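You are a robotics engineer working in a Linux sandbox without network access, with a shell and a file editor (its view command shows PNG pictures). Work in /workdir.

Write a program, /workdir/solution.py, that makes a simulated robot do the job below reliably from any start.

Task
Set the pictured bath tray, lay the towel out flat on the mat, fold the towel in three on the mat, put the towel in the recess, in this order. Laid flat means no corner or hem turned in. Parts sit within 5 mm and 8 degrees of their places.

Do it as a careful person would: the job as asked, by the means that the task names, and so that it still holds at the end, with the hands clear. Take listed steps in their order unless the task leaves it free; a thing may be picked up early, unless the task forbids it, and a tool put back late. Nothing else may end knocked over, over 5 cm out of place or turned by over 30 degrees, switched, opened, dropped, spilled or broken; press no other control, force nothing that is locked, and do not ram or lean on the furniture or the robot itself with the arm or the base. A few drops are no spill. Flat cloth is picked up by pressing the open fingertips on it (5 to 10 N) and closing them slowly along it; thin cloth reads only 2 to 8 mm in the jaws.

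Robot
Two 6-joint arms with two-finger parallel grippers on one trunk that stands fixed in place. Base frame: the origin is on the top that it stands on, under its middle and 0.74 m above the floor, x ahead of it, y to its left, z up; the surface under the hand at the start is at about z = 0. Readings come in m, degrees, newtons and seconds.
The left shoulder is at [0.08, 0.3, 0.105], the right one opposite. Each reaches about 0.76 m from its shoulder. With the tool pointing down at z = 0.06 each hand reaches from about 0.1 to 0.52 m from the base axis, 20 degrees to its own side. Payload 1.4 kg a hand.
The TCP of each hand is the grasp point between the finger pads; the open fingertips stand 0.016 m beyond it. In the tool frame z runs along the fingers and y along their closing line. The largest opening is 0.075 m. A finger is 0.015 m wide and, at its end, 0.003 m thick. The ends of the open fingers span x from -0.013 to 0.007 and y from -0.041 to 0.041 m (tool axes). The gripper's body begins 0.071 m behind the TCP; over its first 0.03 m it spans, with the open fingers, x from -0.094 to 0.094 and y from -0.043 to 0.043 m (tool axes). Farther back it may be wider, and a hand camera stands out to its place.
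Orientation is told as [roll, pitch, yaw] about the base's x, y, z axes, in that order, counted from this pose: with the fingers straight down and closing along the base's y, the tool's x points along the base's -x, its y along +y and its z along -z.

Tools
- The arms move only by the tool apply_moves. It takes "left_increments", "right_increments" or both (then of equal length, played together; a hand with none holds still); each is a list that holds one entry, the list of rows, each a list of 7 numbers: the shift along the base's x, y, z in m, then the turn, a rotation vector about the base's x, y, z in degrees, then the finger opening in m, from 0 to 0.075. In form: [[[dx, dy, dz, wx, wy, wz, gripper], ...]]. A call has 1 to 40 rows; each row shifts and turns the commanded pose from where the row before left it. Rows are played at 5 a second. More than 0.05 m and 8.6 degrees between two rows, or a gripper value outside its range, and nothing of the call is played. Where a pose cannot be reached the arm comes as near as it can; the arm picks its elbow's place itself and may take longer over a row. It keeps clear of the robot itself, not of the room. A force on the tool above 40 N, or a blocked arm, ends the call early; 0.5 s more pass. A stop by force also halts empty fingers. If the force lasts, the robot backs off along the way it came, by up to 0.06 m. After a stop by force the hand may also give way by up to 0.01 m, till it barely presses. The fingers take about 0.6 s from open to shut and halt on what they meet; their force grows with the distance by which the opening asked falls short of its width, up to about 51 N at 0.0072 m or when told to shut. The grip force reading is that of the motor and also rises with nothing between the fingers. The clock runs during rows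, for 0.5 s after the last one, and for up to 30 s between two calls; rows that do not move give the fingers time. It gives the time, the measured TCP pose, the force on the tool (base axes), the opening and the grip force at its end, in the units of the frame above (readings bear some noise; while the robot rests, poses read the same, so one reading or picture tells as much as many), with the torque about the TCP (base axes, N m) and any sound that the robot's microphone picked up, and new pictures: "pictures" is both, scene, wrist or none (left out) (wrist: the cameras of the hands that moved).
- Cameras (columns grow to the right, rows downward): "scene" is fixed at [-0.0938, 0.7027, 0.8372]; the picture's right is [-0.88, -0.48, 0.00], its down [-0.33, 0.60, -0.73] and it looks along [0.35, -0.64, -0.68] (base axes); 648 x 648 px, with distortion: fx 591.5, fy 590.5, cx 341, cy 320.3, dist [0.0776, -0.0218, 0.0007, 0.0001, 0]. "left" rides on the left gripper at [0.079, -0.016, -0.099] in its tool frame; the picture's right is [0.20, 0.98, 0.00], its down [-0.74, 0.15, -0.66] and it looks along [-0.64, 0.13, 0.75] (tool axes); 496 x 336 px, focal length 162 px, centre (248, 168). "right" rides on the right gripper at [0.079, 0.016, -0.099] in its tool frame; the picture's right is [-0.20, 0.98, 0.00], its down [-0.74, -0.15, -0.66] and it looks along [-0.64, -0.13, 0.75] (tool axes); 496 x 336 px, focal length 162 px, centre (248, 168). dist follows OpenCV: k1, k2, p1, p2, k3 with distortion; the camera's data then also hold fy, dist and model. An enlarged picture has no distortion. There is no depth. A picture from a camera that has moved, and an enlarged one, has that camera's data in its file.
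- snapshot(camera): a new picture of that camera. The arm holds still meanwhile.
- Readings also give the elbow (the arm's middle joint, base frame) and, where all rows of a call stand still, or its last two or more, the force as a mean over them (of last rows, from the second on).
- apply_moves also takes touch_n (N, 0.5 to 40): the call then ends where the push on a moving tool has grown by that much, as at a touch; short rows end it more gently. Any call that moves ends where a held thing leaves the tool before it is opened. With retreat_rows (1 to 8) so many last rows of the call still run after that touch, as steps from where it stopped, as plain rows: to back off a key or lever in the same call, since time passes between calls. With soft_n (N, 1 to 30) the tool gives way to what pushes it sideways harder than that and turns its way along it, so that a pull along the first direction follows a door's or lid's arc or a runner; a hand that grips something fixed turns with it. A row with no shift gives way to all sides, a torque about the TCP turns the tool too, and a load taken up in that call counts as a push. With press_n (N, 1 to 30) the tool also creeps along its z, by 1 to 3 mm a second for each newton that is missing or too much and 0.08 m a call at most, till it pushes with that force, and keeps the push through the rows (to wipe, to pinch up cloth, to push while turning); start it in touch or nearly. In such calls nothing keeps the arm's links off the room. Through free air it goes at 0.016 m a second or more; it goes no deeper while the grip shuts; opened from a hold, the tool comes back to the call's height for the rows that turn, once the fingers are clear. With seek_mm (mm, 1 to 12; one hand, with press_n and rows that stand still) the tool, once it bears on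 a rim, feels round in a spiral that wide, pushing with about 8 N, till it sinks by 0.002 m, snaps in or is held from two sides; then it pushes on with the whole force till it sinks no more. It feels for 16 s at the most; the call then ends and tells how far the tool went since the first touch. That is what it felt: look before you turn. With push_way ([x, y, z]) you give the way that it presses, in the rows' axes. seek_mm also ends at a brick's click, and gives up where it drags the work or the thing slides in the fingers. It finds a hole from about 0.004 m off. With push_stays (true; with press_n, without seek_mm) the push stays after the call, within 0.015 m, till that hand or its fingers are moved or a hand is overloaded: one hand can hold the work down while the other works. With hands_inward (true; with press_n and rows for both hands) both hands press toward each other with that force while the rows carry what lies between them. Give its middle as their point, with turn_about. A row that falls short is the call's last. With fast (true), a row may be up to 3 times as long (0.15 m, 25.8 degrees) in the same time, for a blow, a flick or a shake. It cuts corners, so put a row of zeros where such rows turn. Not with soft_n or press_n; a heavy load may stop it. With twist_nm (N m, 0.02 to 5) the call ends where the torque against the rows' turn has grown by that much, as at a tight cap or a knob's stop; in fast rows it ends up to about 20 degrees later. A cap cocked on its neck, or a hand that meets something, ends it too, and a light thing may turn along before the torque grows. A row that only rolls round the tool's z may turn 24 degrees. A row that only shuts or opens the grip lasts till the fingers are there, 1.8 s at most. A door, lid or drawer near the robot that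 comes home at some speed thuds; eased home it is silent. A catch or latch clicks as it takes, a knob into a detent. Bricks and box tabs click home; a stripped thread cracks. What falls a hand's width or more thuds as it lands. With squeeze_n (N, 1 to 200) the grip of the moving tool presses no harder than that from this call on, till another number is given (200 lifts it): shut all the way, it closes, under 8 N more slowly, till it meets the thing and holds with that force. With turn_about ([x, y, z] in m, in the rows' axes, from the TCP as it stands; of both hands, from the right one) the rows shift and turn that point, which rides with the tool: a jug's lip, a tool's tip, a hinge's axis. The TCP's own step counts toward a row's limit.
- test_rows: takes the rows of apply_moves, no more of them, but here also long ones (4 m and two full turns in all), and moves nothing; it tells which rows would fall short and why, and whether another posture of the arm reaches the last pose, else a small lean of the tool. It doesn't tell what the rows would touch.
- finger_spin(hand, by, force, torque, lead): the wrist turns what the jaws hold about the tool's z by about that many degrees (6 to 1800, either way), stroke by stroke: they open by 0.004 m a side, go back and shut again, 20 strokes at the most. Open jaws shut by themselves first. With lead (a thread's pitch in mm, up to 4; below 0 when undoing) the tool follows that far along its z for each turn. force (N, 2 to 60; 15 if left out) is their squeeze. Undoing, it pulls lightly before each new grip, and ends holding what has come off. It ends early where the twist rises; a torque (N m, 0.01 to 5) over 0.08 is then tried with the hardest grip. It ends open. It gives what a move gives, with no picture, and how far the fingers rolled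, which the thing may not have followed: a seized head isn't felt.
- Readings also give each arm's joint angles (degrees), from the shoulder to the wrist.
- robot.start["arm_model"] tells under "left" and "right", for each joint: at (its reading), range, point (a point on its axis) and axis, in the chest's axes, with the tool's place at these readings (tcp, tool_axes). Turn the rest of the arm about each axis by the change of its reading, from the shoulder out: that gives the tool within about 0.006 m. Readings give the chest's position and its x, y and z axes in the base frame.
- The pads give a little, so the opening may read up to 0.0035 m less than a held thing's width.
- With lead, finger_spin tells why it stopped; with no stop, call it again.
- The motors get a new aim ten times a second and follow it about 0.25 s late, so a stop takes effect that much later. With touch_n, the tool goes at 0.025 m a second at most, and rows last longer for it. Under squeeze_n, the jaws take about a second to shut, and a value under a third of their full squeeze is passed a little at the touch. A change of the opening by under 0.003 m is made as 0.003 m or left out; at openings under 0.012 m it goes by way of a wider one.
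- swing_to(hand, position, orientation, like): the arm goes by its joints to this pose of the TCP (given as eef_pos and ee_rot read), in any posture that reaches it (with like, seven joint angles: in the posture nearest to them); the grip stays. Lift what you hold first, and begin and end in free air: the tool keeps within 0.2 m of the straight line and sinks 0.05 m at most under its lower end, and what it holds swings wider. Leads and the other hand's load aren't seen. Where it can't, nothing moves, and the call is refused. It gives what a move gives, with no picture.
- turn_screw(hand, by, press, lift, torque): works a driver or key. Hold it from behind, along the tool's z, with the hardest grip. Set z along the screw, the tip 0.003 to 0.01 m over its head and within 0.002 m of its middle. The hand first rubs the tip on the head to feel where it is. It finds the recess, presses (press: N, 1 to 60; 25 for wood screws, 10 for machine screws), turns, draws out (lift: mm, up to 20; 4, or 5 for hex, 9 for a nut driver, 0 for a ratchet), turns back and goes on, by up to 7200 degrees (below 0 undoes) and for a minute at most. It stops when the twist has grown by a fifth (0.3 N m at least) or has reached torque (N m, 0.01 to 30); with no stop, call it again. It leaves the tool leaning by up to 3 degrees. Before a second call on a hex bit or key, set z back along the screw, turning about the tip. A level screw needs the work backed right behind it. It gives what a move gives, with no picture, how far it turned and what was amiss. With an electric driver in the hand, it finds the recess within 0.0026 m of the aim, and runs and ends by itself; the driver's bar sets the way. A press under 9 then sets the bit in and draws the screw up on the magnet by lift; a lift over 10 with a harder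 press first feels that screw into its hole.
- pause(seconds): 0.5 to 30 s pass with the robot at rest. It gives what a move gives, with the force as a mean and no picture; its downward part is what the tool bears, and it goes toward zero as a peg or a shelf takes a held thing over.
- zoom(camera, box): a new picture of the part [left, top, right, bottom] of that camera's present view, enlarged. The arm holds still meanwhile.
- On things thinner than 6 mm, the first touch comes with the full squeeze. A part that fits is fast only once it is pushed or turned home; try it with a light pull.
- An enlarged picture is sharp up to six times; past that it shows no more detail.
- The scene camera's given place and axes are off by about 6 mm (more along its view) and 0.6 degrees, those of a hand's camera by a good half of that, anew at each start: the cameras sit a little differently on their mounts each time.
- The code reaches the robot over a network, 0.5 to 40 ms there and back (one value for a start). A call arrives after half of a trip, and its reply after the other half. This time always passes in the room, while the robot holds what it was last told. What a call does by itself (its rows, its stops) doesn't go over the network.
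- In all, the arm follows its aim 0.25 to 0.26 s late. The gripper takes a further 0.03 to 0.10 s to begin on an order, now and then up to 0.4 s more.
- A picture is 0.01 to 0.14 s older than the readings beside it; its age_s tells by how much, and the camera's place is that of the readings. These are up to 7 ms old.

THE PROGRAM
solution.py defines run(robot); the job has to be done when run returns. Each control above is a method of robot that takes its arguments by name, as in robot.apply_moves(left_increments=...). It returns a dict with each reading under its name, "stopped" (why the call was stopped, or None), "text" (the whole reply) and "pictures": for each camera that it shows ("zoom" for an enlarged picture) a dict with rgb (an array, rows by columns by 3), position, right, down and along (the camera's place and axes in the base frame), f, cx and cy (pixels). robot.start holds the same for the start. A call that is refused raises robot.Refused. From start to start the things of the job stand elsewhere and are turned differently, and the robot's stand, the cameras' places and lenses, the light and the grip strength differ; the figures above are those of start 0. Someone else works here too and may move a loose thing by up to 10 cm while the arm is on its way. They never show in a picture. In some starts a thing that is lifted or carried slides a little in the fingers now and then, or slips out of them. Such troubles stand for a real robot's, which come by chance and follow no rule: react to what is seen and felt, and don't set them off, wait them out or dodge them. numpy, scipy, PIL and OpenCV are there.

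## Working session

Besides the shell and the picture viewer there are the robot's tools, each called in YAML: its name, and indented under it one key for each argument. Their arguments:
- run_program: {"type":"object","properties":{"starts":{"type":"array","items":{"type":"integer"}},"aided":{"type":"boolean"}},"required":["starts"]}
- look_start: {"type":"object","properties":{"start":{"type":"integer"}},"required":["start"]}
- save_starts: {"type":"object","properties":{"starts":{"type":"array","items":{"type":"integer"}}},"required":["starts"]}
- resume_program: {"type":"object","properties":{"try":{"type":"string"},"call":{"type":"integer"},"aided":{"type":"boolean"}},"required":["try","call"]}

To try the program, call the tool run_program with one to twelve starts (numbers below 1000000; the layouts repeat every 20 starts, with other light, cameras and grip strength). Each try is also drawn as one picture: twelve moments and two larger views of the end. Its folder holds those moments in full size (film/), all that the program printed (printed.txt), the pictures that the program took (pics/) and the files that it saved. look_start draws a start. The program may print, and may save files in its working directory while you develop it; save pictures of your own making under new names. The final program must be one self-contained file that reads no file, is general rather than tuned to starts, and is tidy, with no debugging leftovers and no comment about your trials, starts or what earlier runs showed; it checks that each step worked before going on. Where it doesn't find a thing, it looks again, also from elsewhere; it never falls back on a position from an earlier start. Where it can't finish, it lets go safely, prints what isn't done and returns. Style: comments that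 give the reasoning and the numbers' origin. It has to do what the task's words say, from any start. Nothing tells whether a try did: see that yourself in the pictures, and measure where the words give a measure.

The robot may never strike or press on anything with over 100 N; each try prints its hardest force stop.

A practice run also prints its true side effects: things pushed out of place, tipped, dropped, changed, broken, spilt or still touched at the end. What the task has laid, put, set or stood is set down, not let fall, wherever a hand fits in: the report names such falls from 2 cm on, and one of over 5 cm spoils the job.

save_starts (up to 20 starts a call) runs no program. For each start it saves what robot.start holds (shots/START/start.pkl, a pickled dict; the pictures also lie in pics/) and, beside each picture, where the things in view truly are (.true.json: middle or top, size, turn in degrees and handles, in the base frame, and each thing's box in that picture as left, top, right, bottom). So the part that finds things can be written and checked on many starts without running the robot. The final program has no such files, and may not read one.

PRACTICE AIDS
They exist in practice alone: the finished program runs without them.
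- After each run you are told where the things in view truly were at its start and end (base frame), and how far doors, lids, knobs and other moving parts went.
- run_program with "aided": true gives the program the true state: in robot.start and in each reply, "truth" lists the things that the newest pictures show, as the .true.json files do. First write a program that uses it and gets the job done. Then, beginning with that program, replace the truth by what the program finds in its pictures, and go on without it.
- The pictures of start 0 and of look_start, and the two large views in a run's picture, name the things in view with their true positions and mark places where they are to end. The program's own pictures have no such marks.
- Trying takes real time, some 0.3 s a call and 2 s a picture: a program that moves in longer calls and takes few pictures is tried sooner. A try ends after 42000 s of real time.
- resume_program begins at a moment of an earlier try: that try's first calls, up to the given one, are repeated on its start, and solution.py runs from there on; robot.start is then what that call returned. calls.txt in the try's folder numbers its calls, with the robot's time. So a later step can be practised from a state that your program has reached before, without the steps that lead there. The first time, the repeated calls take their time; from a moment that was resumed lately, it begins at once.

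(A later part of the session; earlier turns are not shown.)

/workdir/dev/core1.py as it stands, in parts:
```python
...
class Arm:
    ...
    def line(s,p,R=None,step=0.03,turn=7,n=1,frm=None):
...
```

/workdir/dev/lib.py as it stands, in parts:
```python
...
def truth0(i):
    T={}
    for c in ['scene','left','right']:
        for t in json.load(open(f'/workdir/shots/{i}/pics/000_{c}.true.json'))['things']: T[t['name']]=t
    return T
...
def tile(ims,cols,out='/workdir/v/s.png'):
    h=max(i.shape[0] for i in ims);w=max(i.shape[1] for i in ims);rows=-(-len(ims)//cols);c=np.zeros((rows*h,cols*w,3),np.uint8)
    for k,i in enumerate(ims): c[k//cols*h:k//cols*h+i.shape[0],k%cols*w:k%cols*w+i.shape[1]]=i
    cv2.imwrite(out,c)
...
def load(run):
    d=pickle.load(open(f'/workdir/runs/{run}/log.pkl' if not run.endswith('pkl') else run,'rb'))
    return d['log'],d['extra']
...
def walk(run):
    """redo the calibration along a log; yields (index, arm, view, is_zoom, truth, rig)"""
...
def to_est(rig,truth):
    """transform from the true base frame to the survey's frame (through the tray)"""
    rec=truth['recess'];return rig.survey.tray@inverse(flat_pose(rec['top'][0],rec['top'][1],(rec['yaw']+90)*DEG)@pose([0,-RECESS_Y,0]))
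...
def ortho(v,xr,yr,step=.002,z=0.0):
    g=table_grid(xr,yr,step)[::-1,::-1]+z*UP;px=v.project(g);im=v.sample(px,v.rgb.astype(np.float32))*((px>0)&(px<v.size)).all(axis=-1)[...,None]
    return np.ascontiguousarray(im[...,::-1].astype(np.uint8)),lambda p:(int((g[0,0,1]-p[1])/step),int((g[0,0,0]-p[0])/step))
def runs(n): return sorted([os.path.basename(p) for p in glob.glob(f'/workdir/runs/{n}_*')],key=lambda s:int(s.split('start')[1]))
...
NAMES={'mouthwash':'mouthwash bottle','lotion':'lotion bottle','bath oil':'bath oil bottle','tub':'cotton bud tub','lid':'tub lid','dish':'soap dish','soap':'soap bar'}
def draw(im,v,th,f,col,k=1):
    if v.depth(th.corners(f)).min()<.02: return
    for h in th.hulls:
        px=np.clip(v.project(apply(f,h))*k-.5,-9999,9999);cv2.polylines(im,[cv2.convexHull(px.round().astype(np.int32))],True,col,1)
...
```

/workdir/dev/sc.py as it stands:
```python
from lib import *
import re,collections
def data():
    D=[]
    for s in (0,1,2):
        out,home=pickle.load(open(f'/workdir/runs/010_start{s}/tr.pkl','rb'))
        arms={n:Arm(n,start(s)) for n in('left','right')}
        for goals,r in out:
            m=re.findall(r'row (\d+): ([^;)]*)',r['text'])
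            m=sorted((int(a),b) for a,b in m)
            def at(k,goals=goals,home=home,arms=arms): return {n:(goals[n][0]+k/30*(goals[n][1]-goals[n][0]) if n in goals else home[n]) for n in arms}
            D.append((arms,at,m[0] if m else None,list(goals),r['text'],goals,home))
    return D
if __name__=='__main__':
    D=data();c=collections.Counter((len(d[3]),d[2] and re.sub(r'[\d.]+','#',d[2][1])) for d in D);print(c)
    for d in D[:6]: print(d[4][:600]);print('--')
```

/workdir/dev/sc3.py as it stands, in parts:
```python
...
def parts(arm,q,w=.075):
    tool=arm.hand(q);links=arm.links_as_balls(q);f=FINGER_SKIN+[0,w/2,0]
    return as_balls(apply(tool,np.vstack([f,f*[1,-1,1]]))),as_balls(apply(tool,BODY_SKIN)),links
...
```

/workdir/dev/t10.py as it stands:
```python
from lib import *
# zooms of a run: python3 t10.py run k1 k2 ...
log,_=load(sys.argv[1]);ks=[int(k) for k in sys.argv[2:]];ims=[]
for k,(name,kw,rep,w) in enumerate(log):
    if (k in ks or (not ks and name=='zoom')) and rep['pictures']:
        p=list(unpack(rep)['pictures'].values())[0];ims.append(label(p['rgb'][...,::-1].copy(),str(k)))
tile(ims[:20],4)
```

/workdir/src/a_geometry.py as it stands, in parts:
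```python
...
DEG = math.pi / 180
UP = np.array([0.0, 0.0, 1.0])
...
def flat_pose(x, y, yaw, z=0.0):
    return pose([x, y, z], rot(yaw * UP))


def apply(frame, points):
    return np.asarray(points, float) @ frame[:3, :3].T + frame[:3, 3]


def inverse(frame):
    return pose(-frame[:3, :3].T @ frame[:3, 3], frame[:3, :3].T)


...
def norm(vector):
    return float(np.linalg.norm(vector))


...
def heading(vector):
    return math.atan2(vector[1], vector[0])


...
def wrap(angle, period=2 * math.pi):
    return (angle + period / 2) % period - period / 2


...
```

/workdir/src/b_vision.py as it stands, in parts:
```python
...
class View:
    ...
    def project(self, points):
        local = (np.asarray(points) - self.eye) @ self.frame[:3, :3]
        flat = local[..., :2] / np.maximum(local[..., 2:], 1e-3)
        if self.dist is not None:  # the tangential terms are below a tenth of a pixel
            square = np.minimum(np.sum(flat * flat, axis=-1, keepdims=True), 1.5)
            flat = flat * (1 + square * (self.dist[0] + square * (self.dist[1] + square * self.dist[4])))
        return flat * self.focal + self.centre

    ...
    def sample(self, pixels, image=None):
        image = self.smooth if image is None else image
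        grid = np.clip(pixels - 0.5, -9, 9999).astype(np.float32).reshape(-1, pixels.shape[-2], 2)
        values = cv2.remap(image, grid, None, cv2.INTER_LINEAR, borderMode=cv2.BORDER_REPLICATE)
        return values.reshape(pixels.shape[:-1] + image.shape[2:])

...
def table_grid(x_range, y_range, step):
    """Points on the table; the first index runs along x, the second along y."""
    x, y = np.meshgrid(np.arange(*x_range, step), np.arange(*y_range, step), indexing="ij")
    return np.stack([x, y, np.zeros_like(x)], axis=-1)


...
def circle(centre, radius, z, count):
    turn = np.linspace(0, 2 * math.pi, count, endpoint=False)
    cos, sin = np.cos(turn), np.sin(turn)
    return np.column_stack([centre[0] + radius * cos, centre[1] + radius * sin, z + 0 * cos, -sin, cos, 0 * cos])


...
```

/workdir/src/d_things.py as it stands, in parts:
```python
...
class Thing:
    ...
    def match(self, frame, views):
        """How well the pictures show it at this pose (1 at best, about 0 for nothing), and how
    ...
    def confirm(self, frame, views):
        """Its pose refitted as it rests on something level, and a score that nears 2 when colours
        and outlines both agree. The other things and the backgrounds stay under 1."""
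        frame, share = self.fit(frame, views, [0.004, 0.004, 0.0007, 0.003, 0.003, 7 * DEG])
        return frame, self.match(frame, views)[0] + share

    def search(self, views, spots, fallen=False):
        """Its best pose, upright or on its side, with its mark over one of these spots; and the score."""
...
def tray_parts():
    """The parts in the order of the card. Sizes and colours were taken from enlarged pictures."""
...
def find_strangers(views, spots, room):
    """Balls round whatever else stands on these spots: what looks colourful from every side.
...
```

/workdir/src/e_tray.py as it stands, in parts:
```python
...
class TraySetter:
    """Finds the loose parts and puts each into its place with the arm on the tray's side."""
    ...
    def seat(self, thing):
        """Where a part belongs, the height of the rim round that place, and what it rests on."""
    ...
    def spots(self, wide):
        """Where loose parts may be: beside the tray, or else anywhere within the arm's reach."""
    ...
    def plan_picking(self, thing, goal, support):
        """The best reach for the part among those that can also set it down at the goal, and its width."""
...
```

View /workdir/v/a.png

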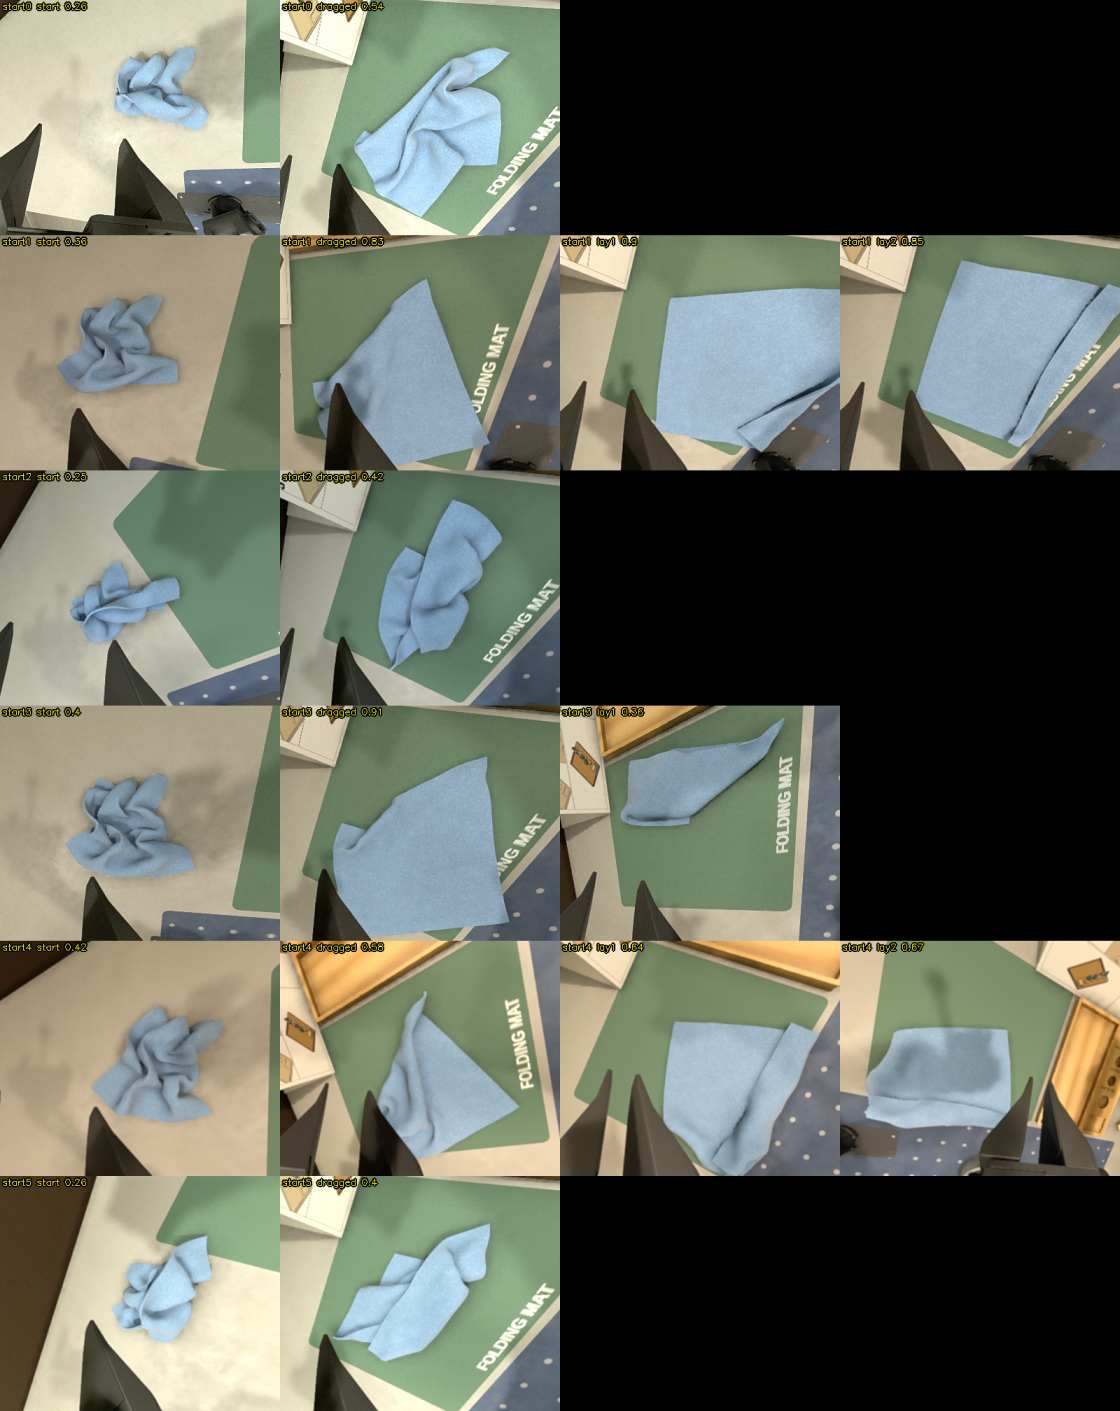

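View /workdir/v/b.png

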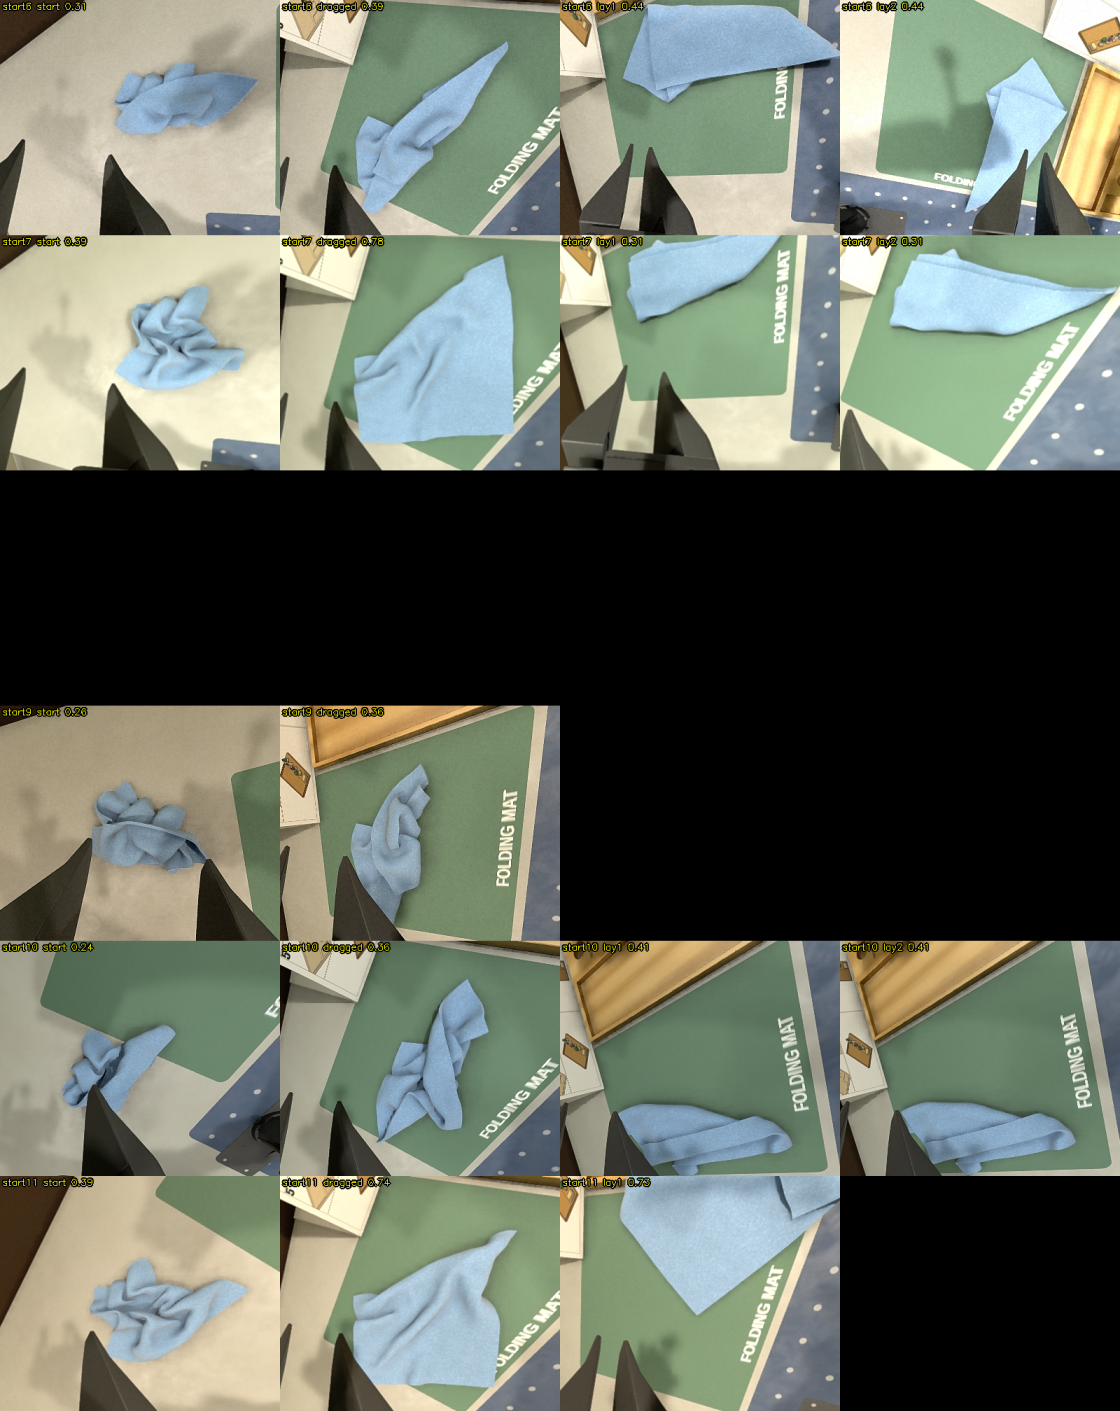

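```bash
cd /workdir/dev; python3 - <<'E'
from lib import *
import collections
seen=collections.Counter()
for r in runs('008')+runs('009'):
    log,_=load(r)
    for k,(n,kw,rep,w) in enumerate(log):
        for key in rep:
            if 'out of reach' in key:
                if seen[r]<2: print(r,k,key[:12],'|',rep[key][:260])
                seen[r]+=1
        if rep.get('stopped'): print(r,k,'STOP',rep['stopped'][:200])
print(seen)
E
cat ../runs/009_start6/notes.txt | cut -c1-170 | head -50; cat sc3.py
```

```text
008_start0 46 right hand o | row 3 (row 3: the arm would meet the other arm; short by 0.019 m and 1.0 degrees)
008_start0 48 right hand o | row 1 (row 1: the arm would meet the other arm; short by 0.009 m and 2.0 degrees)
008_start0 49 STOP stopped in row 1 (left hand): the arm was blocked (arm near the other arm); the commanded pose is now the measured one
008_start1 56 STOP stopped in row 2 (right hand): the force on the tool changed by as much as was asked; the commanded pose now lies on the row's line, as far along as the tool got
008_start1 79 STOP stopped in row 4 (left hand): the held thing left the tool; the commanded pose is now the measured one
008_start1 85 STOP stopped in row 1 (right hand): the force on the tool changed by as much as was asked; the commanded pose now lies on the row's line, as far along as the tool got
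008_start1 88 left hand ou | row 1 (row 1: the arm would meet the robot's body; short by 0.011 m and 2.0 degrees)
008_start1 89 left hand ou | row 1 (row 1: the arm would meet the robot's body; short by 0.004 m and 1.0 degrees)
008_start2 44 right hand o | row 23 (row 23: the arm would meet the other arm; short by 0.016 m and 5.0 degrees)
008_start2 45 left hand ou | row 1 (row 1: the arm would meet the other arm; short by 0.007 m and 1.0 degrees)
008_start2 45 STOP stopped in row 1 (left hand): the arm was blocked (arm near the other arm); the commanded pose is now the measured one
008_start2 48 STOP stopped in row 1 (left hand): the arm was blocked (arm near the other arm); the commanded pose is now the measured one
008_start3 56 STOP stopped in row 2 (right hand): the force on the tool changed by as much as was asked; the commanded pose now lies on the row's line, as far along as the tool got
008_start3 71 left hand ou | row 13 (row 13: the arm would meet the other arm; short by 0.015 m and 5.0 degrees)
008_start3 72 left hand ou | row 1 (row 1: the arm would meet the other arm; short by 0.015 m and 2.0 degrees)
008_start3 83 STOP stopped in row 2 (left hand): the arm was blocked (arm near the other arm); the commanded pose is now the measured one
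008_start3 84 STOP stopped in row 3 (left hand): the force on the tool changed by as much as was asked; the commanded pose now lies on the row's line, as far along as the tool got
008_start3 88 STOP stopped in row 2 (left hand): the arm was blocked (arm near the other arm); the commanded pose is now the measured one
008_start4 55 STOP stopped in row 2 (right hand): the force on the tool changed by as much as was asked; the commanded pose now lies on the row's line, as far along as the tool got
008_start4 72 right hand o | row 24 (row 24: the arm would meet the other arm; short by 0.019 m and 5.0 degrees)
008_start4 73 right hand o | row 1 (row 1: the arm would meet the other arm; short by 0.016 m and 2.0 degrees)
008_start4 85 STOP stopped in row 12 (right hand): the force on the tool changed by as much as was asked; the commanded pose now lies on the row's line, as far along as the tool got
008_start6 57 STOP stopped in row 2 (left hand): the force on the tool changed by as much as was asked; the commanded pose now lies on the row's line, as far along as the tool got
008_start6 74 right hand o | row 9 (row 9: the arm would meet the other arm; short by 0.009 m and 1.0 degrees)
008_start6 75 right hand o | row 1 (row 1: the arm would meet the other arm; short by 0.019 m and 1.0 degrees)
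008_start6 87 STOP stopped in row 30 (right hand): the force on the tool changed by as much as was asked; the commanded pose now lies on the row's line, as far along as the tool got
008_start6 134 STOP stopped in row 4 (left hand): the held thing left the tool; the commanded pose is now the measured one
008_start7 54 STOP stopped in row 3 (left hand): the held thing left the tool; the commanded pose is now the measured one
008_start7 59 STOP stopped in row 2 (right hand): the force on the tool changed by as much as was asked; the commanded pose now lies on the row's line, as far along as the tool got
008_start7 75 right hand o | row 6 (row 6: the arm would meet the other arm; short by 0.031 m and 5.0 degrees)
008_start7 76 left hand ou | row 2 (row 2: the arm would meet the other arm; short by 0.005 m and 1.0 degrees)
008_start7 88 STOP stopped in row 2 (right hand): the force on the tool changed by as much as was asked; the commanded pose now lies on the row's line, as far along as the tool got
008_start10 44 right hand o | row 21 (row 21: the arm would meet the other arm; short by 0.003 m and 1.0 degrees)
008_start10 45 left hand ou | row 2 (row 2: the arm would meet the other arm; short by 0.02 m and 1.0 degrees)
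008_start10 57 STOP stopped in row 2 (left hand): the force on the tool changed by as much as was asked; the commanded pose now lies on the row's line, as far along as the tool got
008_start10 86 STOP stopped in row 2 (left hand): the force on the tool changed by as much as was asked; the commanded pose now lies on the row's line, as far along as the tool got
008_start11 50 STOP stopped in row 4 (right hand): the held thing left the tool; the commanded pose is now the measured one
008_start11 56 STOP stopped in row 2 (left hand): the force on the tool changed by as much as was asked; the commanded pose now lies on the row's line, as far along as the tool got
009_start0 79 STOP stopped in row 4 (right hand): it sank and bears again, or is held from two sides; the commanded pose is now the measured one
009_start1 45 STOP stopped in row 4 (right hand): it sank and bears again, or is held from two sides; the commanded pose is now the measured one
009_start3 73 STOP stopped in row 4 (right hand): it sank and bears again, or is held from two sides; the commanded pose is now the measured one
009_start5 68 STOP stopped in row 4 (right hand): it sank and bears again, or is held from two sides; the commanded pose is now the measured one
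009_start11 186 right hand o | row 2 (row 2: the arm would meet the robot's body; short by 0.004 m and 0.0 degrees)
009_start11 187 right hand o | row 1 (row 1: the arm would meet the robot's body; short by 0.006 m and 0.0 degrees)
Counter({'008_start10': 43, '008_start4': 38, '008_start6': 25, '009_start11': 15, '008_start7': 13, '008_start3': 11, '008_start2': 7, '008_start1': 4, '008_start0': 2})
[0 0s] 6
[17 30s] stock 3 lid 1.41 err(-2,-2,0) tilt 0/0
[17 30s] stock 3 mouthwash 1.04 err(-2,-0,2) tilt 0/0
[17 30s] stock 3 bath oil 1.03 err(-2,-2,1) tilt 0/0
[17 30s] stock 3 tub 1.09 err(-1,-1,1) tilt 0/0
[17 30s] stock 3 lotion 1.03 err(0,-2,-0) tilt 0/0
[17 30s] stock 3 soap 1.51 err(-3,-2,0) tilt 0/0 yaw -1
[17 30s] stock 3 dish 1.48 err(-1,-2,0) tilt 0/0 yaw -1
[17 30s] Traceback (most recent call last):
  File "solution.py", line 1683, in run
    for th in ts.parts.values(): ts.put(th)
                                 ~~~~~~^^^^
  File "solution.py", line 1637, in put
    picked = self.pick(thing, goal, support)
  File "solution.py", line 1524, in pick
    raise Trouble(f"the {thing.name} is out of reach")
<run_path>.Trouble: the mouthwash is out of reach

from sc import *
D=data()
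def parts(arm,q,w=.075):
    tool=arm.hand(q);links=arm.links_as_balls(q);f=FINGER_SKIN+[0,w/2,0]
    return as_balls(apply(tool,np.vstack([f,f*[1,-1,1]]))),as_balls(apply(tool,BODY_SKIN)),links
S=[]
for arms,at,m,who,*_ in D:
    if len(who)==1:
        a=arms[who[0]]
        for k,lab in ([(m[0],1),(m[0]-1,0)] if m else [(30,0)]):
            q=at(k)[who[0]];f,b,l=parts(a,q);hand=np.vstack([f,b,l[:6]])
            post=(np.hypot(np.maximum(hand[:,0]-.05,0),hand[:,1])-.05-hand[:,3]).min()
            up=ball_gaps(hand,l[6:10]);bs=ball_gaps(hand,a.base)
            S.append([lab,bs.min(),max(np.unravel_index(bs.argmin(),bs.shape)[0]-len(hand),-7),up.min(),max(np.unravel_index(up.argmin(),up.shape)[0]-len(hand),-7),np.unravel_index(up.argmin(),up.shape)[1],post,*np.degrees(q)])
S=np.array(S);bad=S[S[:,0]==1];good=S[S[:,0]==0]
for n,c in (('base',1),('upper',3),('post',6)): print(n,np.percentile(bad[:,c],[0,10,50,90,100]),np.percentile(good[:,c],[0,3,10,50]))
mn=lambda X:np.minimum(X[:,1],X[:,3])
print(np.percentile(mn(bad),[0,10,50,90,97,100]),np.percentile(mn(good),[0,1,3,10,30]))
print(bad[np.argsort(-mn(bad))[:14]])
# deep good pairs
c=collections.Counter()
for arms,at,m,who,txt,*_ in D:
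    if len(who)==2 and not m:
        q=at(30);a=np.vstack(parts(arms['left'],q['left']));b=np.vstack(parts(arms['right'],q['right']));M=ball_gaps(a,b);i,j=np.unravel_index(M.argmin(),M.shape)
        if M.min()<-.03: c[(max(i-len(a),-15),max(j-len(b),-15),txt[:60])]+=1
print(c)
print('-----')
b=bad[bad[:,6]>.02];g=good[good[:,6]>.02]
for tb in (.014,.018,.022,.026):
    print(tb,[(tu,int(((b[:,1]>tb)&(b[:,3]>tu)).sum()),int(((g[:,1]<tb)|(g[:,3]<tu)).sum())) for tu in (-.005,.005,.012,.02)],len(b),len(g))
print(b[(b[:,1]>.018)&(b[:,3]>.005)][:12])
```

```bash
cd /workdir/dev; cat ../runs/009_start0/notes.txt | cut -c1-200 | grep -v stock | head -70; python3 - <<'E'
import pickle
d=pickle.load(open('/workdir/runs/010_start0/tr.pkl','rb'))
print(type(d),len(d));print(str(d[0])[:900])
E
cat e6.py
```

```text
[0 0s] 0
[17 33s] pick plan mouthwash 0.1 tilt 14 0.06
[20 40s] last look True 1.48 err(-0,0,1) tilt 0/0
[26 48s] gripped 0.0289 0.03 err(-0,-3,1) tilt 0/0
[29 50s] held True 1.4 slid [-0.6  0.1 -0.8] at [ 405.6 -435.6   42.2] err(-0,-0,1) tilt 3/0
[32 52s] held True 1.25 slid [ 0.5 -0.  -0.2] at [ 481.7 -311.6   44.7] err(-1,0,1) tilt 1/2
[38 56s] held True 1.36 slid [ 0.   0.1 -0.2] at [ 482.5 -312.6   25.4] err(-2,0,1) tilt 0/3
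[38 56s] over [-0.233  0.937 19.435]
[44 61s] held True 0.8 slid [-4.4  0.2 -2. ] at [ 485.2 -312.8   12.4] err(-2,0,3) tilt 6/2
[44 61s] in [2.477 0.802 6.376] [1.0, 0.1, 5.5]
[48 64s] CHECK mouthwash 1.21 [-2.4  0.9  1.9] err(0,0,-0) tilt 1/0 {'name': 'mouthwash bottle', 'centre': [0.49, -0.307, 0.052], 'size': [0.03, 0.03, 0.088], 'yaw': 12.0, 'tilt': 0, 'foot_top_z': [0.
[48 64s] pick plan lotion 0.1 tilt 21 0.06
[51 68s] last look False 1.72 err(0,-2,1) tilt 0/0
[57 76s] gripped 0.0292 0.03 err(-1,-3,1) tilt 0/0
[60 78s] held False 1.39 slid [ 0.7  2.  -1.4] at [ 474.3 -550.5   47.8] err(-0,-3,2) tilt 1/2
[63 83s] held True 0.77 slid [-24.5   2.4   6.8] at [ 439.6 -307.7   33. ] err(11,2,-0) tilt 17/1
[66 85s] held True 0.69 slid [ 1.8 -1.4  2.8] at [ 423.6 -313.9   40.1] err(7,1,-6) tilt 4/17
[72 89s] held True 1.01 slid [17.8 -0.5 -1.8] at [ 401.6 -312.8   28.4] err(2,-1,-7) tilt 18/22
[72 89s] over [-18.656  -0.144  22.393]
[78 95s] held True 1.43 slid [ 13.7  -0.3 -13.3] at [ 414.1 -313.4   22.2] err(-2,0,0) tilt 11/17
[78 95s] in [-6.217 -0.74  16.201] [0.7, 0.5, 6.8]
[79 101s] seek time_s: 100.8
left_eef_pos: [0.3292, 0.132, 0.3498]
left_ee_rot: [-27.0, 31.7, 82.7]
left_ft_force: [0.3, 0.3, 0.2]
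left_mean force: [0.42, 0.15, 0.5]
left_ft_torque: [0.01, -0.01, -0.02]
left_gripper_width: 0.0751
left_grasp_force: 0.0
left_joint angles: [11.8, -10.7, 0.0, 77.9, 79.9, 64.5, 110.0]

[81 101s] held True 0.65 slid [ 2.9  1.5 -1.2] at [ 436.8 -311.8    4.2] err(1,0,-4) tilt 11/46
[85 104s] CHECK lotion 0.17 [-1.5 -0.8  3.2] err(-24,1,3) tilt 3/47 {'name': 'lotion bottle', 'centre': [0.453, -0.307, 0.05], 'size': [0.03, 0.03, 0.088], 'yaw': 115.0, 'tilt': 47, 'foot_top_z': [0.0
[101 154s] Traceback (most recent call last):
  File "solution.py", line 1683, in run
    for th in ts.parts.values(): ts.put(th)
                                 ~~~~~~^^^^
  File "solution.py", line 1635, in put
    ~~~~~~~~~~~~~~~^^^^^^^
    raise Trouble(f"the {wanted.name} was not found")
<run_path>.Trouble: the lotion was not found

<class 'tuple'> 2
[({'right': (array([-0.00492223,  0.00534012,  1.57447259,  1.23013194,  1.56156301,
        0.0035973 ]), array([ 0.84150353, -0.05581295,  2.14979591,  1.36495208,  2.17103248,
       -1.04410459]))}, {'stopped': None, 'text': 'every row is in reach', 'every row is in reach': ''}), ({'left': (array([-2.25482849e-04, -5.56308265e-04,  1.57900582e+00,  1.22105648e+00,
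        1.56956083e+00,  1.43178366e-03]), array([1.14775213, 0.67144484, 1.33459054, 1.1005541 , 1.57989074,
       0.25409381])), 'right': (array([-0.00492223,  0.00534012,  1.57447259,  1.23013194,  1.56156301,
        0.0035973 ]), array([ 0.46235868,  1.02778652,  0.7264278 ,  1.4862501 ,  1.58371543,
       -0.12950669]))}, {'stopped': None, 'text': 'every row is in reach', 'every row is in reach': ''}), ({'left': (array([-2.25482849e-04, -5.56308265e-04,  1.57900582e+00,  1.22105648e+00,
        1.56956083e+00,  1.43
def run(robot):
    lay=layout(robot);rig=Rig(robot);L,R=rig.arms;rng=np.random.default_rng(lay);out=[]
    rig.move(paced({a:by_joints(a.q,a.q-np.radians([0,25,0,0,0,0])) for a in rig.arms}))
    rig.move(paced({a:by_joints(a.q,np.radians([0,0,90,70,90,0])) for a in rig.arms}),rest=2)
    def rows(a,q,n): return [np.array(a.rows([a.q+s*(q-a.q) for s in np.linspace(0,1,n+1)],[a.width*.99]*n)).tolist()]
    def axes(): return tool_axes(rng.uniform(-math.pi,math.pi),rng.uniform(-45,45)*DEG*rng.uniform(0,1))
    t=time.time()
    while len(out)<700 and time.time()-t<420:
        if len(out)%2==0:
            a=rig.arms[rng.integers(2)];q=a.solve(tips_at(a.foot*[1,1,0]+rng.uniform(.08,.26)*level(rng.uniform(-100,100)*DEG)+rng.uniform(0,.12)*UP,axes()))
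            if q is None: continue
            goals={a:q}
        else:
            c=np.array([rng.uniform(.2,.45),rng.uniform(-.2,.15),rng.choice([.005,.005,.08,.2])]);d=rng.uniform(.03,.13)*level(rng.uniform(0,180)*DEG)
            goals={L:L.solve(tips_at(c+d,axes())),R:R.solve(tips_at(c-d,axes()))}
            if any(q is None for q in goals.values()): continue
        try: r=robot.test_rows(**{a.name+'_increments':rows(a,q,30) for a,q in goals.items()})
        except robot.Refused as e: r={'text':'REFUSED '+str(e)}
        out.append(({a.name:(a.q,q) for a,q in goals.items()},{k:v for k,v in r.items() if k!='pictures'}))
    pickle.dump((out,{a.name:a.q for a in rig.arms}),open('tr.pkl','wb'));print(len(out))
```

```bash
cd /workdir/dev; cat > t18.py <<'E'
from lib import *
import lib
lib.note=lambda *a:None
run=sys.argv[1];views=[]
for k,arm,v,z,truth,rig in walk(run):
    if arm is not None and arm.name=='right' and not z: views.append(v)
    if k>=int(sys.argv[2]): break
ts=TraySetter(rig);T=to_est(rig,truth)
for n,th in ts.parts.items():
    t=truth[NAMES[n]];th.frame=T@flat_pose(*t['centre'][:2],t['yaw']*DEG);rig.room.things[n]=th;print(n,th.frame[:3,3])
S=find_strangers(views[-3:],ts.spots(True),rig.room);print(len(S))
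im,px=ortho(views[-1],(0.0,.7),(-.9,-.1),.001)
for b in S: cv2.circle(im,px(b),int(3+b[2]*100),(0,0,255),1)
for n,th in ts.parts.items(): cv2.circle(im,px(th.frame[:3,3]),15,(0,255,0),1)
cv2.imwrite('/workdir/v/s.png',im)
th=ts.parts['mouthwash'];goal,rim,sup=ts.seat(th)
for s in (S,S[:0]):
    rig.room.strangers=s;r,w=ts.plan_picking(th,goal,sup);print(r and r.cost)
E
python3 t18.py 009_start6 17
```

```text
mouthwash [ 0.11  -0.517  0.   ]
lotion [ 0.65  -0.479  0.   ]
bath oil [ 0.286 -0.548  0.   ]
tub [ 0.501 -0.435  0.   ]
lid [ 0.368 -0.54   0.   ]
dish [ 0.289 -0.423  0.   ]
soap [ 0.139 -0.58   0.   ]
61
None
0.016515737084152046
```

View /workdir/v/s.png

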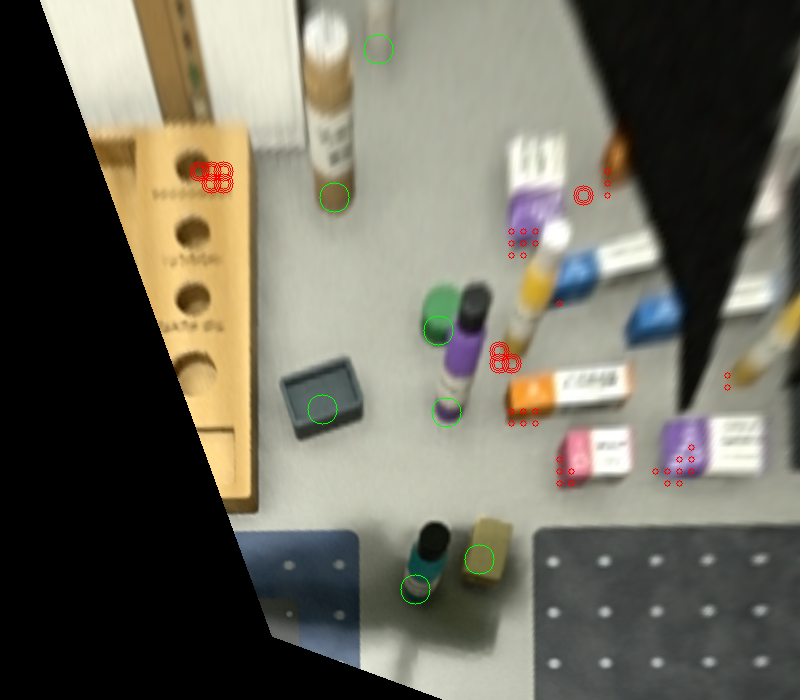

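```bash
cd /workdir/dev; python3 - <<'E'
import pickle,collections,re
d=pickle.load(open('/workdir/runs/010_start0/tr.pkl','rb'))[0]
c=collections.Counter();ex={}
for g,r in d:
    k=re.sub(r'[\d.]+','N',r['text'])[:400];c[k]+=1;ex[k]=r['text']
for k,n in c.most_common(9): print(n,ex[k][:420].replace('\n',' // '))
E
python3 - <<'E'
import sys;sys.path.insert(0,'/workdir/dev')
from lib import *
for i in range(20):
    T=truth0(i);rec=T['recess']['top']
    print(i,' '.join(f"{n}({T[NAMES[n]]['centre'][0]:.2f},{T[NAMES[n]]['centre'][1]:.2f}) r{norm(np.array(T[NAMES[n]]['centre'][:2])-[.06,-.3]):.2f} rel{wrap(T[NAMES[n]]['yaw']*DEG-heading(np.array(T[NAMES[n]]['centre'][:2])-[.06,-.3]),math.pi)/DEG:.0f}" for n in('dish','soap') if NAMES[n] in T), T.get('soap dish',{}).get('size'))
print({k:v for k,v in truth0(0)['soap dish'].items()},truth0(0)['towel'])
E
```

```text
499 every row is in reach
24 left hand would fall short: row 29, 30 (row 29: the arm would meet the other arm; short by 0.018 m and 4.0 degrees; another posture of the arm reaches the last pose) // right hand would fall short: row 29 (row 29: the arm would meet the other arm; short by 0.007 m and 2.0 degrees; another posture of the arm reaches the last pose)
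17 left hand would fall short: row 27 (row 27: the arm would meet the other arm; short by 0.015 m and 1.0 degrees; another posture of the arm reaches the last pose) // right hand would fall short: row 26 (row 26: the arm would meet the other arm; short by 0.007 m and 2.0 degrees; another posture of the arm reaches the last pose)
9 right hand would fall short: row 29 (row 29: the arm would meet the other arm; short by 0.006 m and 3.0 degrees; another posture of the arm reaches the last pose)
8 right hand would fall short: row 29, 30 (row 29: the arm would meet the other arm; short by 0.015 m and 1.0 degrees; another posture of the arm reaches the last pose)
8 left hand would fall short: row 25, 26, 27, 28, 29, 30 (row 25: the arm would meet the robot's body; short by 0.008 m and 3.0 degrees; no clear posture reaches the last pose from here)
7 left hand would fall short: row 30 (row 30: the arm would meet the other arm; short by 0.013 m and 5.0 degrees; another posture of the arm reaches the last pose)
6 left hand would fall short: row 28 (row 28: the arm would meet the other arm; short by 0.008 m and 1.0 degrees; another posture of the arm reaches the last pose) // right hand would fall short: row 29, 30 (row 29: the arm would meet the other arm; short by 0.013 m and 1.0 degrees; another posture of the arm reaches the last pose)
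6 left hand would fall short: row 26, 27 (row 26: the arm would meet the other arm; short by 0.009 m and 0.0 degrees; another posture of the arm reaches the last pose)
0 dish(0.30,-0.44) r0.28 rel27 soap(0.21,-0.41) r0.19 rel88 [0.072, 0.05, 0.018]
1 dish(0.27,-0.39) r0.23 rel17 soap(0.32,-0.48) r0.31 rel-39 [0.072, 0.05, 0.018]
2 dish(0.60,-0.56) r0.60 rel63 soap(0.22,-0.47) r0.23 rel14 [0.072, 0.05, 0.018]
3 dish(0.31,-0.43) r0.28 rel21 soap(0.21,-0.44) r0.21 rel30 [0.072, 0.05, 0.018]
4 dish(0.34,-0.42) r0.31 rel43 soap(0.24,-0.45) r0.23 rel-8 [0.072, 0.05, 0.018]
5 dish(0.42,-0.48) r0.40 rel-42 soap(0.24,-0.41) r0.21 rel-57 [0.072, 0.05, 0.018]
6 dish(0.28,-0.42) r0.26 rel-43 soap(0.13,-0.58) r0.29 rel61 [0.072, 0.05, 0.018]
7 dish(0.33,-0.47) r0.32 rel12 soap(0.05,-0.50) r0.20 rel-9 [0.072, 0.05, 0.018]
8 dish(0.42,-0.41) r0.38 rel16 soap(0.22,-0.44) r0.22 rel-63 [0.072, 0.05, 0.018]
9 dish(0.33,-0.33) r0.27 rel1 soap(0.15,-0.48) r0.21 rel53 [0.072, 0.05, 0.018]
10 dish(0.55,-0.48) r0.52 rel73 soap(0.21,-0.48) r0.24 rel77 [0.072, 0.05, 0.018]
11 dish(0.21,-0.42) r0.19 rel54 soap(0.32,-0.49) r0.32 rel6 [0.072, 0.05, 0.018]
12 dish(0.35,-0.41) r0.31 rel31 soap(0.26,-0.41) r0.22 rel-8 [0.072, 0.05, 0.018]
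13 dish(0.24,-0.51) r0.28 rel-12 soap(0.05,-0.48) r0.18 rel-44 [0.072, 0.05, 0.018]
14 dish(0.32,-0.45) r0.30 rel71 soap(0.11,-0.48) r0.18 rel78 [0.072, 0.05, 0.018]
15 dish(0.25,-0.34) r0.19 rel54 soap(0.12,-0.49) r0.20 rel70 [0.072, 0.05, 0.018]
16 dish(0.33,-0.43) r0.30 rel28 soap(0.21,-0.44) r0.21 rel-40 [0.072, 0.05, 0.018]
17 dish(0.23,-0.41) r0.20 rel46 soap(0.33,-0.41) r0.29 rel-70 [0.072, 0.05, 0.018]
18 dish(0.08,-0.50) r0.20 rel-66 soap(0.19,-0.41) r0.17 rel-59 [0.072, 0.05, 0.018]
19 dish(0.37,-0.38) r0.32 rel13 soap(0.26,-0.38) r0.21 rel-71 [0.072, 0.05, 0.018]
{'name': 'soap dish', 'centre': [0.301, -0.441, 0.009], 'size': [0.072, 0.05, 0.018], 'yaw': -3.0, 'tilt': 0, 'foot_top_z': [0.0, 0.018], 'box': [290, 149, 328, 189]} {'name': 'towel', 'centre': [0.372, 0.429, 0.024], 'corners': [[0.263, 0.344, 0.003], [0.431, 0.344, 0.003], [0.458, 0.462, 0.043], [0.357, 0.526, 0.003]], 'top_z': 0.082, 'own_corners': [[0.447, 0.475, 0.004], [0.431, 0.344, 0.003], [0.263, 0.344, 0.003], [0.409, 0.511, 0.007]], 'lies_open': 0.26}
```

```bash
cd /workdir/dev; grep -E "dish" ../runs/009_start11/notes.txt | cut -c1-150 | tail -14; python3 - <<'E'
from lib import *
log,_=load('009_start11');print([k for k,(n,kw,r,w) in enumerate(log) if n=='zoom' and k>170])
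E
```

```text
[17 37s] stock 3 dish 1.52 err(-0,0,1) tilt 0/0 yaw 0
[152 213s] stock 3 dish 1.62 err(-1,-0,1) tilt 0/0 yaw -1
[182 244s] pick plan dish 0.5 tilt -35 0.075
[199 273s] stock 3 dish 1.52 err(-1,0,0) tilt 0/0 yaw -1
[199 273s] pick plan dish 0.6 tilt -35 0.075
[216 299s] stock 3 dish 1.51 err(-1,1,0) tilt 0/0 yaw -1
[216 299s] pick plan dish 0.6 tilt -35 0.075
[233 326s] stock 3 dish 1.6 err(-93,-239,-0) tilt 0/0 yaw -17
[233 326s] pick plan dish 0.2 tilt 0 0.075
<run_path>.Trouble: the dish could not be put in its place
[173, 178, 182, 185, 202, 219, 236]
```

```bash
cd /workdir/dev; python3 t10.py 009_start11 173 178 182 185 202 219 236; grep -E "CHECK" ../runs/009_start{3,5,11}/notes.txt | cut -c1-130
```

```text
../runs/009_start3/notes.txt:[49 70s] CHECK mouthwash 1.15 [-3.6 -1.   2.6] err(1,0,1) tilt 1/0 {'name': 'mouthwash bottle', 'cent
../runs/009_start3/notes.txt:[79 105s] CHECK lotion 0.34 [ 0.4 -0.4 -5.1] err(-14,3,-10) tilt 3/25 {'name': 'lotion bottle', 'cent
../runs/009_start5/notes.txt:[43 66s] CHECK mouthwash 1.28 [-1.6 -0.3  2.5] err(1,-1,0) tilt 1/0 {'name': 'mouthwash bottle', 'cen
../runs/009_start5/notes.txt:[74 99s] CHECK lotion 0.2 [-0.5 -1.5  3.4] err(-21,1,2) tilt 5/44 {'name': 'lotion bottle', 'centre':
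../runs/009_start11/notes.txt:[43 63s] CHECK mouthwash 1.15 [-3.1  0.1  2.3] err(-0,-0,0) tilt 1/0 {'name': 'mouthwash bottle', 'c
../runs/009_start11/notes.txt:[77 101s] CHECK lotion 1.0 [-0.2 -0.   3.3] err(1,0,1) tilt 0/0 {'name': 'lotion bottle', 'centre': 
../runs/009_start11/notes.txt:[109 148s] CHECK bath oil 1.2 [-1.3 -1.1  3. ] err(-2,0,1) tilt 1/0 {'name': 'bath oil bottle', 'cen
../runs/009_start11/notes.txt:[143 198s] CHECK tub 0.84 [-0.1 -0.1  7.4] err(0,0,1) tilt 1/0 {'name': 'cotton bud tub', 'centre': 
../runs/009_start11/notes.txt:[182 244s] CHECK lid 1.97 [-0.1 -0.7  0.7] err(1,-0,0) tilt 0/0 {'name': 'tub lid', 'centre': [0.296
```

View /workdir/v/s.png

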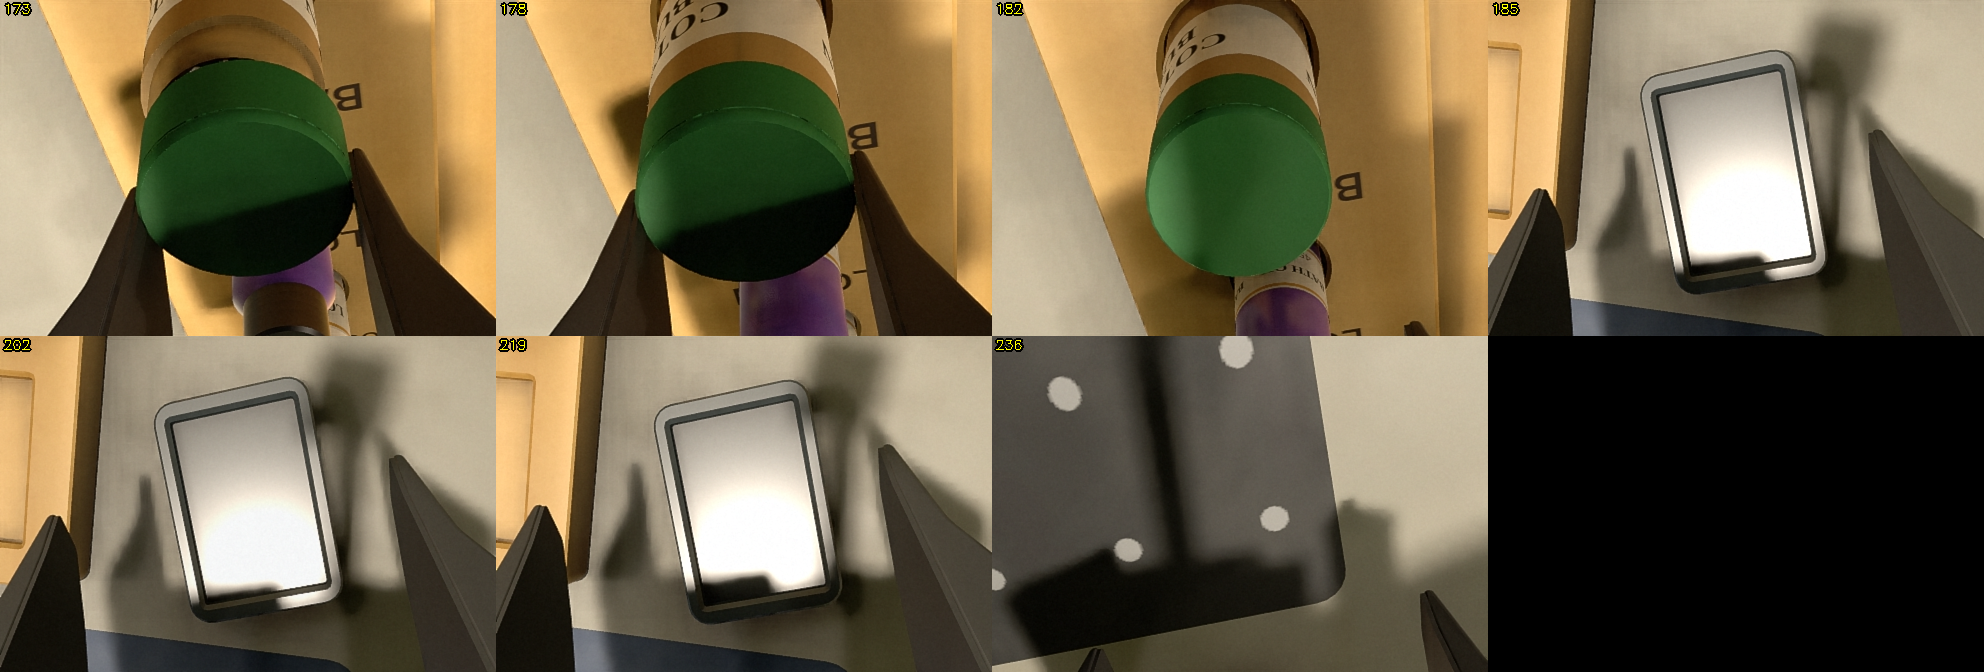

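```bash
cd /workdir/dev; sed -n '/pick plan dish/,$p' ../runs/009_start11/notes.txt | grep -v stock | cut -c1-120 | head -14; cat > t19.py <<'E'
from lib import *
for k,arm,v,z,truth,rig in walk('009_start11'):
    if k==185:
        t=truth['soap dish'];f=to_est(rig,truth)@flat_pose(*t['centre'][:2],t['yaw']*DEG);th=tray_parts()[5]
        f,s=th.confirm(f,[v]);print(s,th.match(f,[v]),apply(inverse(f),v.eye))
        g=table_grid((-.045,.045),(-.035,.035),.0001)
        im=v.sample(v.project(apply(f,g+.018*UP)),v.rgb.astype(np.float32))[...,::-1].astype(np.uint8).copy()
        for x in range(0,900,50): cv2.line(im,(345,x),(355,x),(0,0,255))
        for x in range(0,700,50): cv2.line(im,(x,445),(x,455),(0,0,255))
        cv2.imwrite('/workdir/v/s.png',im);break
E
python3 t19.py
```

```text
[182 244s] pick plan dish 0.5 tilt -35 0.075
[185 253s] last look True 1.37 err(-2,1,-1) tilt 0/0 yaw -0
[191 262s] gripped 0.0 0.05 err(-2,1,-1) tilt 0/0 yaw -0
[199 273s] pick plan dish 0.6 tilt -35 0.075
[202 278s] last look True 1.44 err(-1,1,-1) tilt 0/0 yaw 0
[208 288s] gripped 0.0 0.05 err(-1,1,-1) tilt 0/0 yaw 0
[216 299s] pick plan dish 0.6 tilt -35 0.075
[219 304s] last look True 1.49 err(-2,1,-1) tilt 0/0 yaw 0
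[225 314s] gripped 0.0 0.05 err(-2,1,-1) tilt 0/0 yaw 0
[233 326s] pick plan dish 0.2 tilt 0 0.075
[236 334s] last look True 1.05 err(-101,-238,0) tilt 0/0 yaw -17
[239 343s] gripped 0.0 0.05 err(-101,-238,0) tilt 0/0 yaw -17
[241 345s] Traceback (most recent call last):
  File "solution.py", line 1683, in run
1.4091270263778342 (np.float64(0.6142552315060393), 1.0) [-0.003  0.019  0.218]
```

View /workdir/v/s.png

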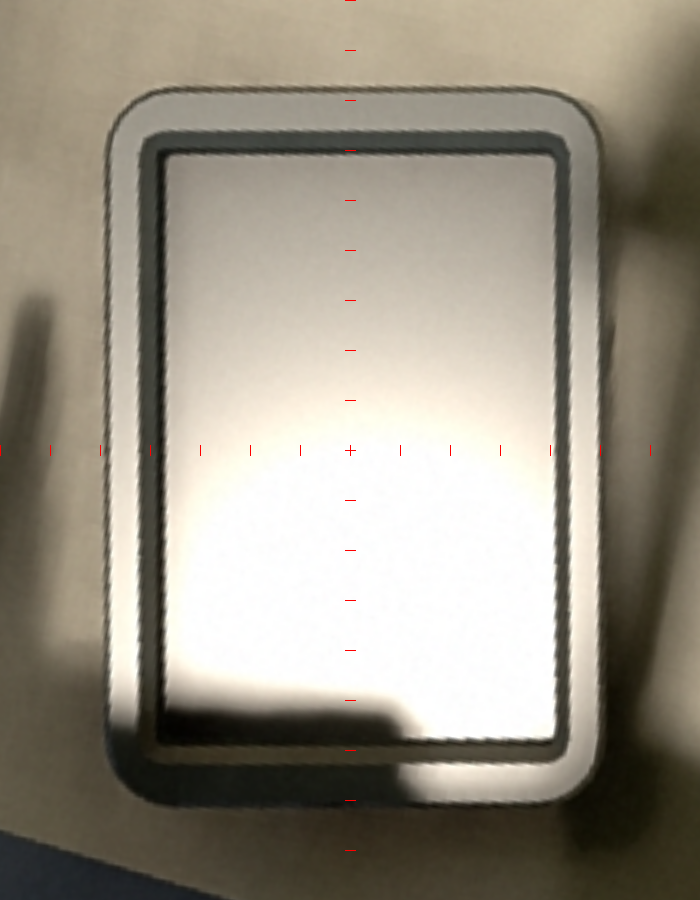

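```bash
cd /workdir/dev; cat > t20.py <<'E'
from lib import *
views=[]
for k,arm,v,z,truth,rig in walk('009_start11'):
    if arm is not None and arm.name=='right' and not z: views.append(v)
    if k>=233: break
ts=TraySetter(rig);th=ts.parts['dish'];V=views[-3:]
f,s=th.search(V,ts.spots(False));print(f[:3,3],s,th.match(f,V))
t=truth['soap dish'];g=to_est(rig,truth)@flat_pose(*t['centre'][:2],t['yaw']*DEG);print(th.confirm(g,V)[1],th.match(g,V))
ims=[]
for v in V:
    im=cv2.resize(v.rgb[...,::-1],None,fx=1.3,fy=1.3);draw(im,v,th,f,(0,0,255),1.3);draw(im,v,th,g,(0,255,0),1.3);ims.append(im)
tile(ims,3)
E
python3 t20.py
```

```text
[ 0.116 -0.655 -0.   ] 1.5612414638463972 (np.float64(0.6963765989815321), np.float64(1.0949387648801372))
1.4766977121990015 (np.float64(0.7848160131133866), 3.0)
```

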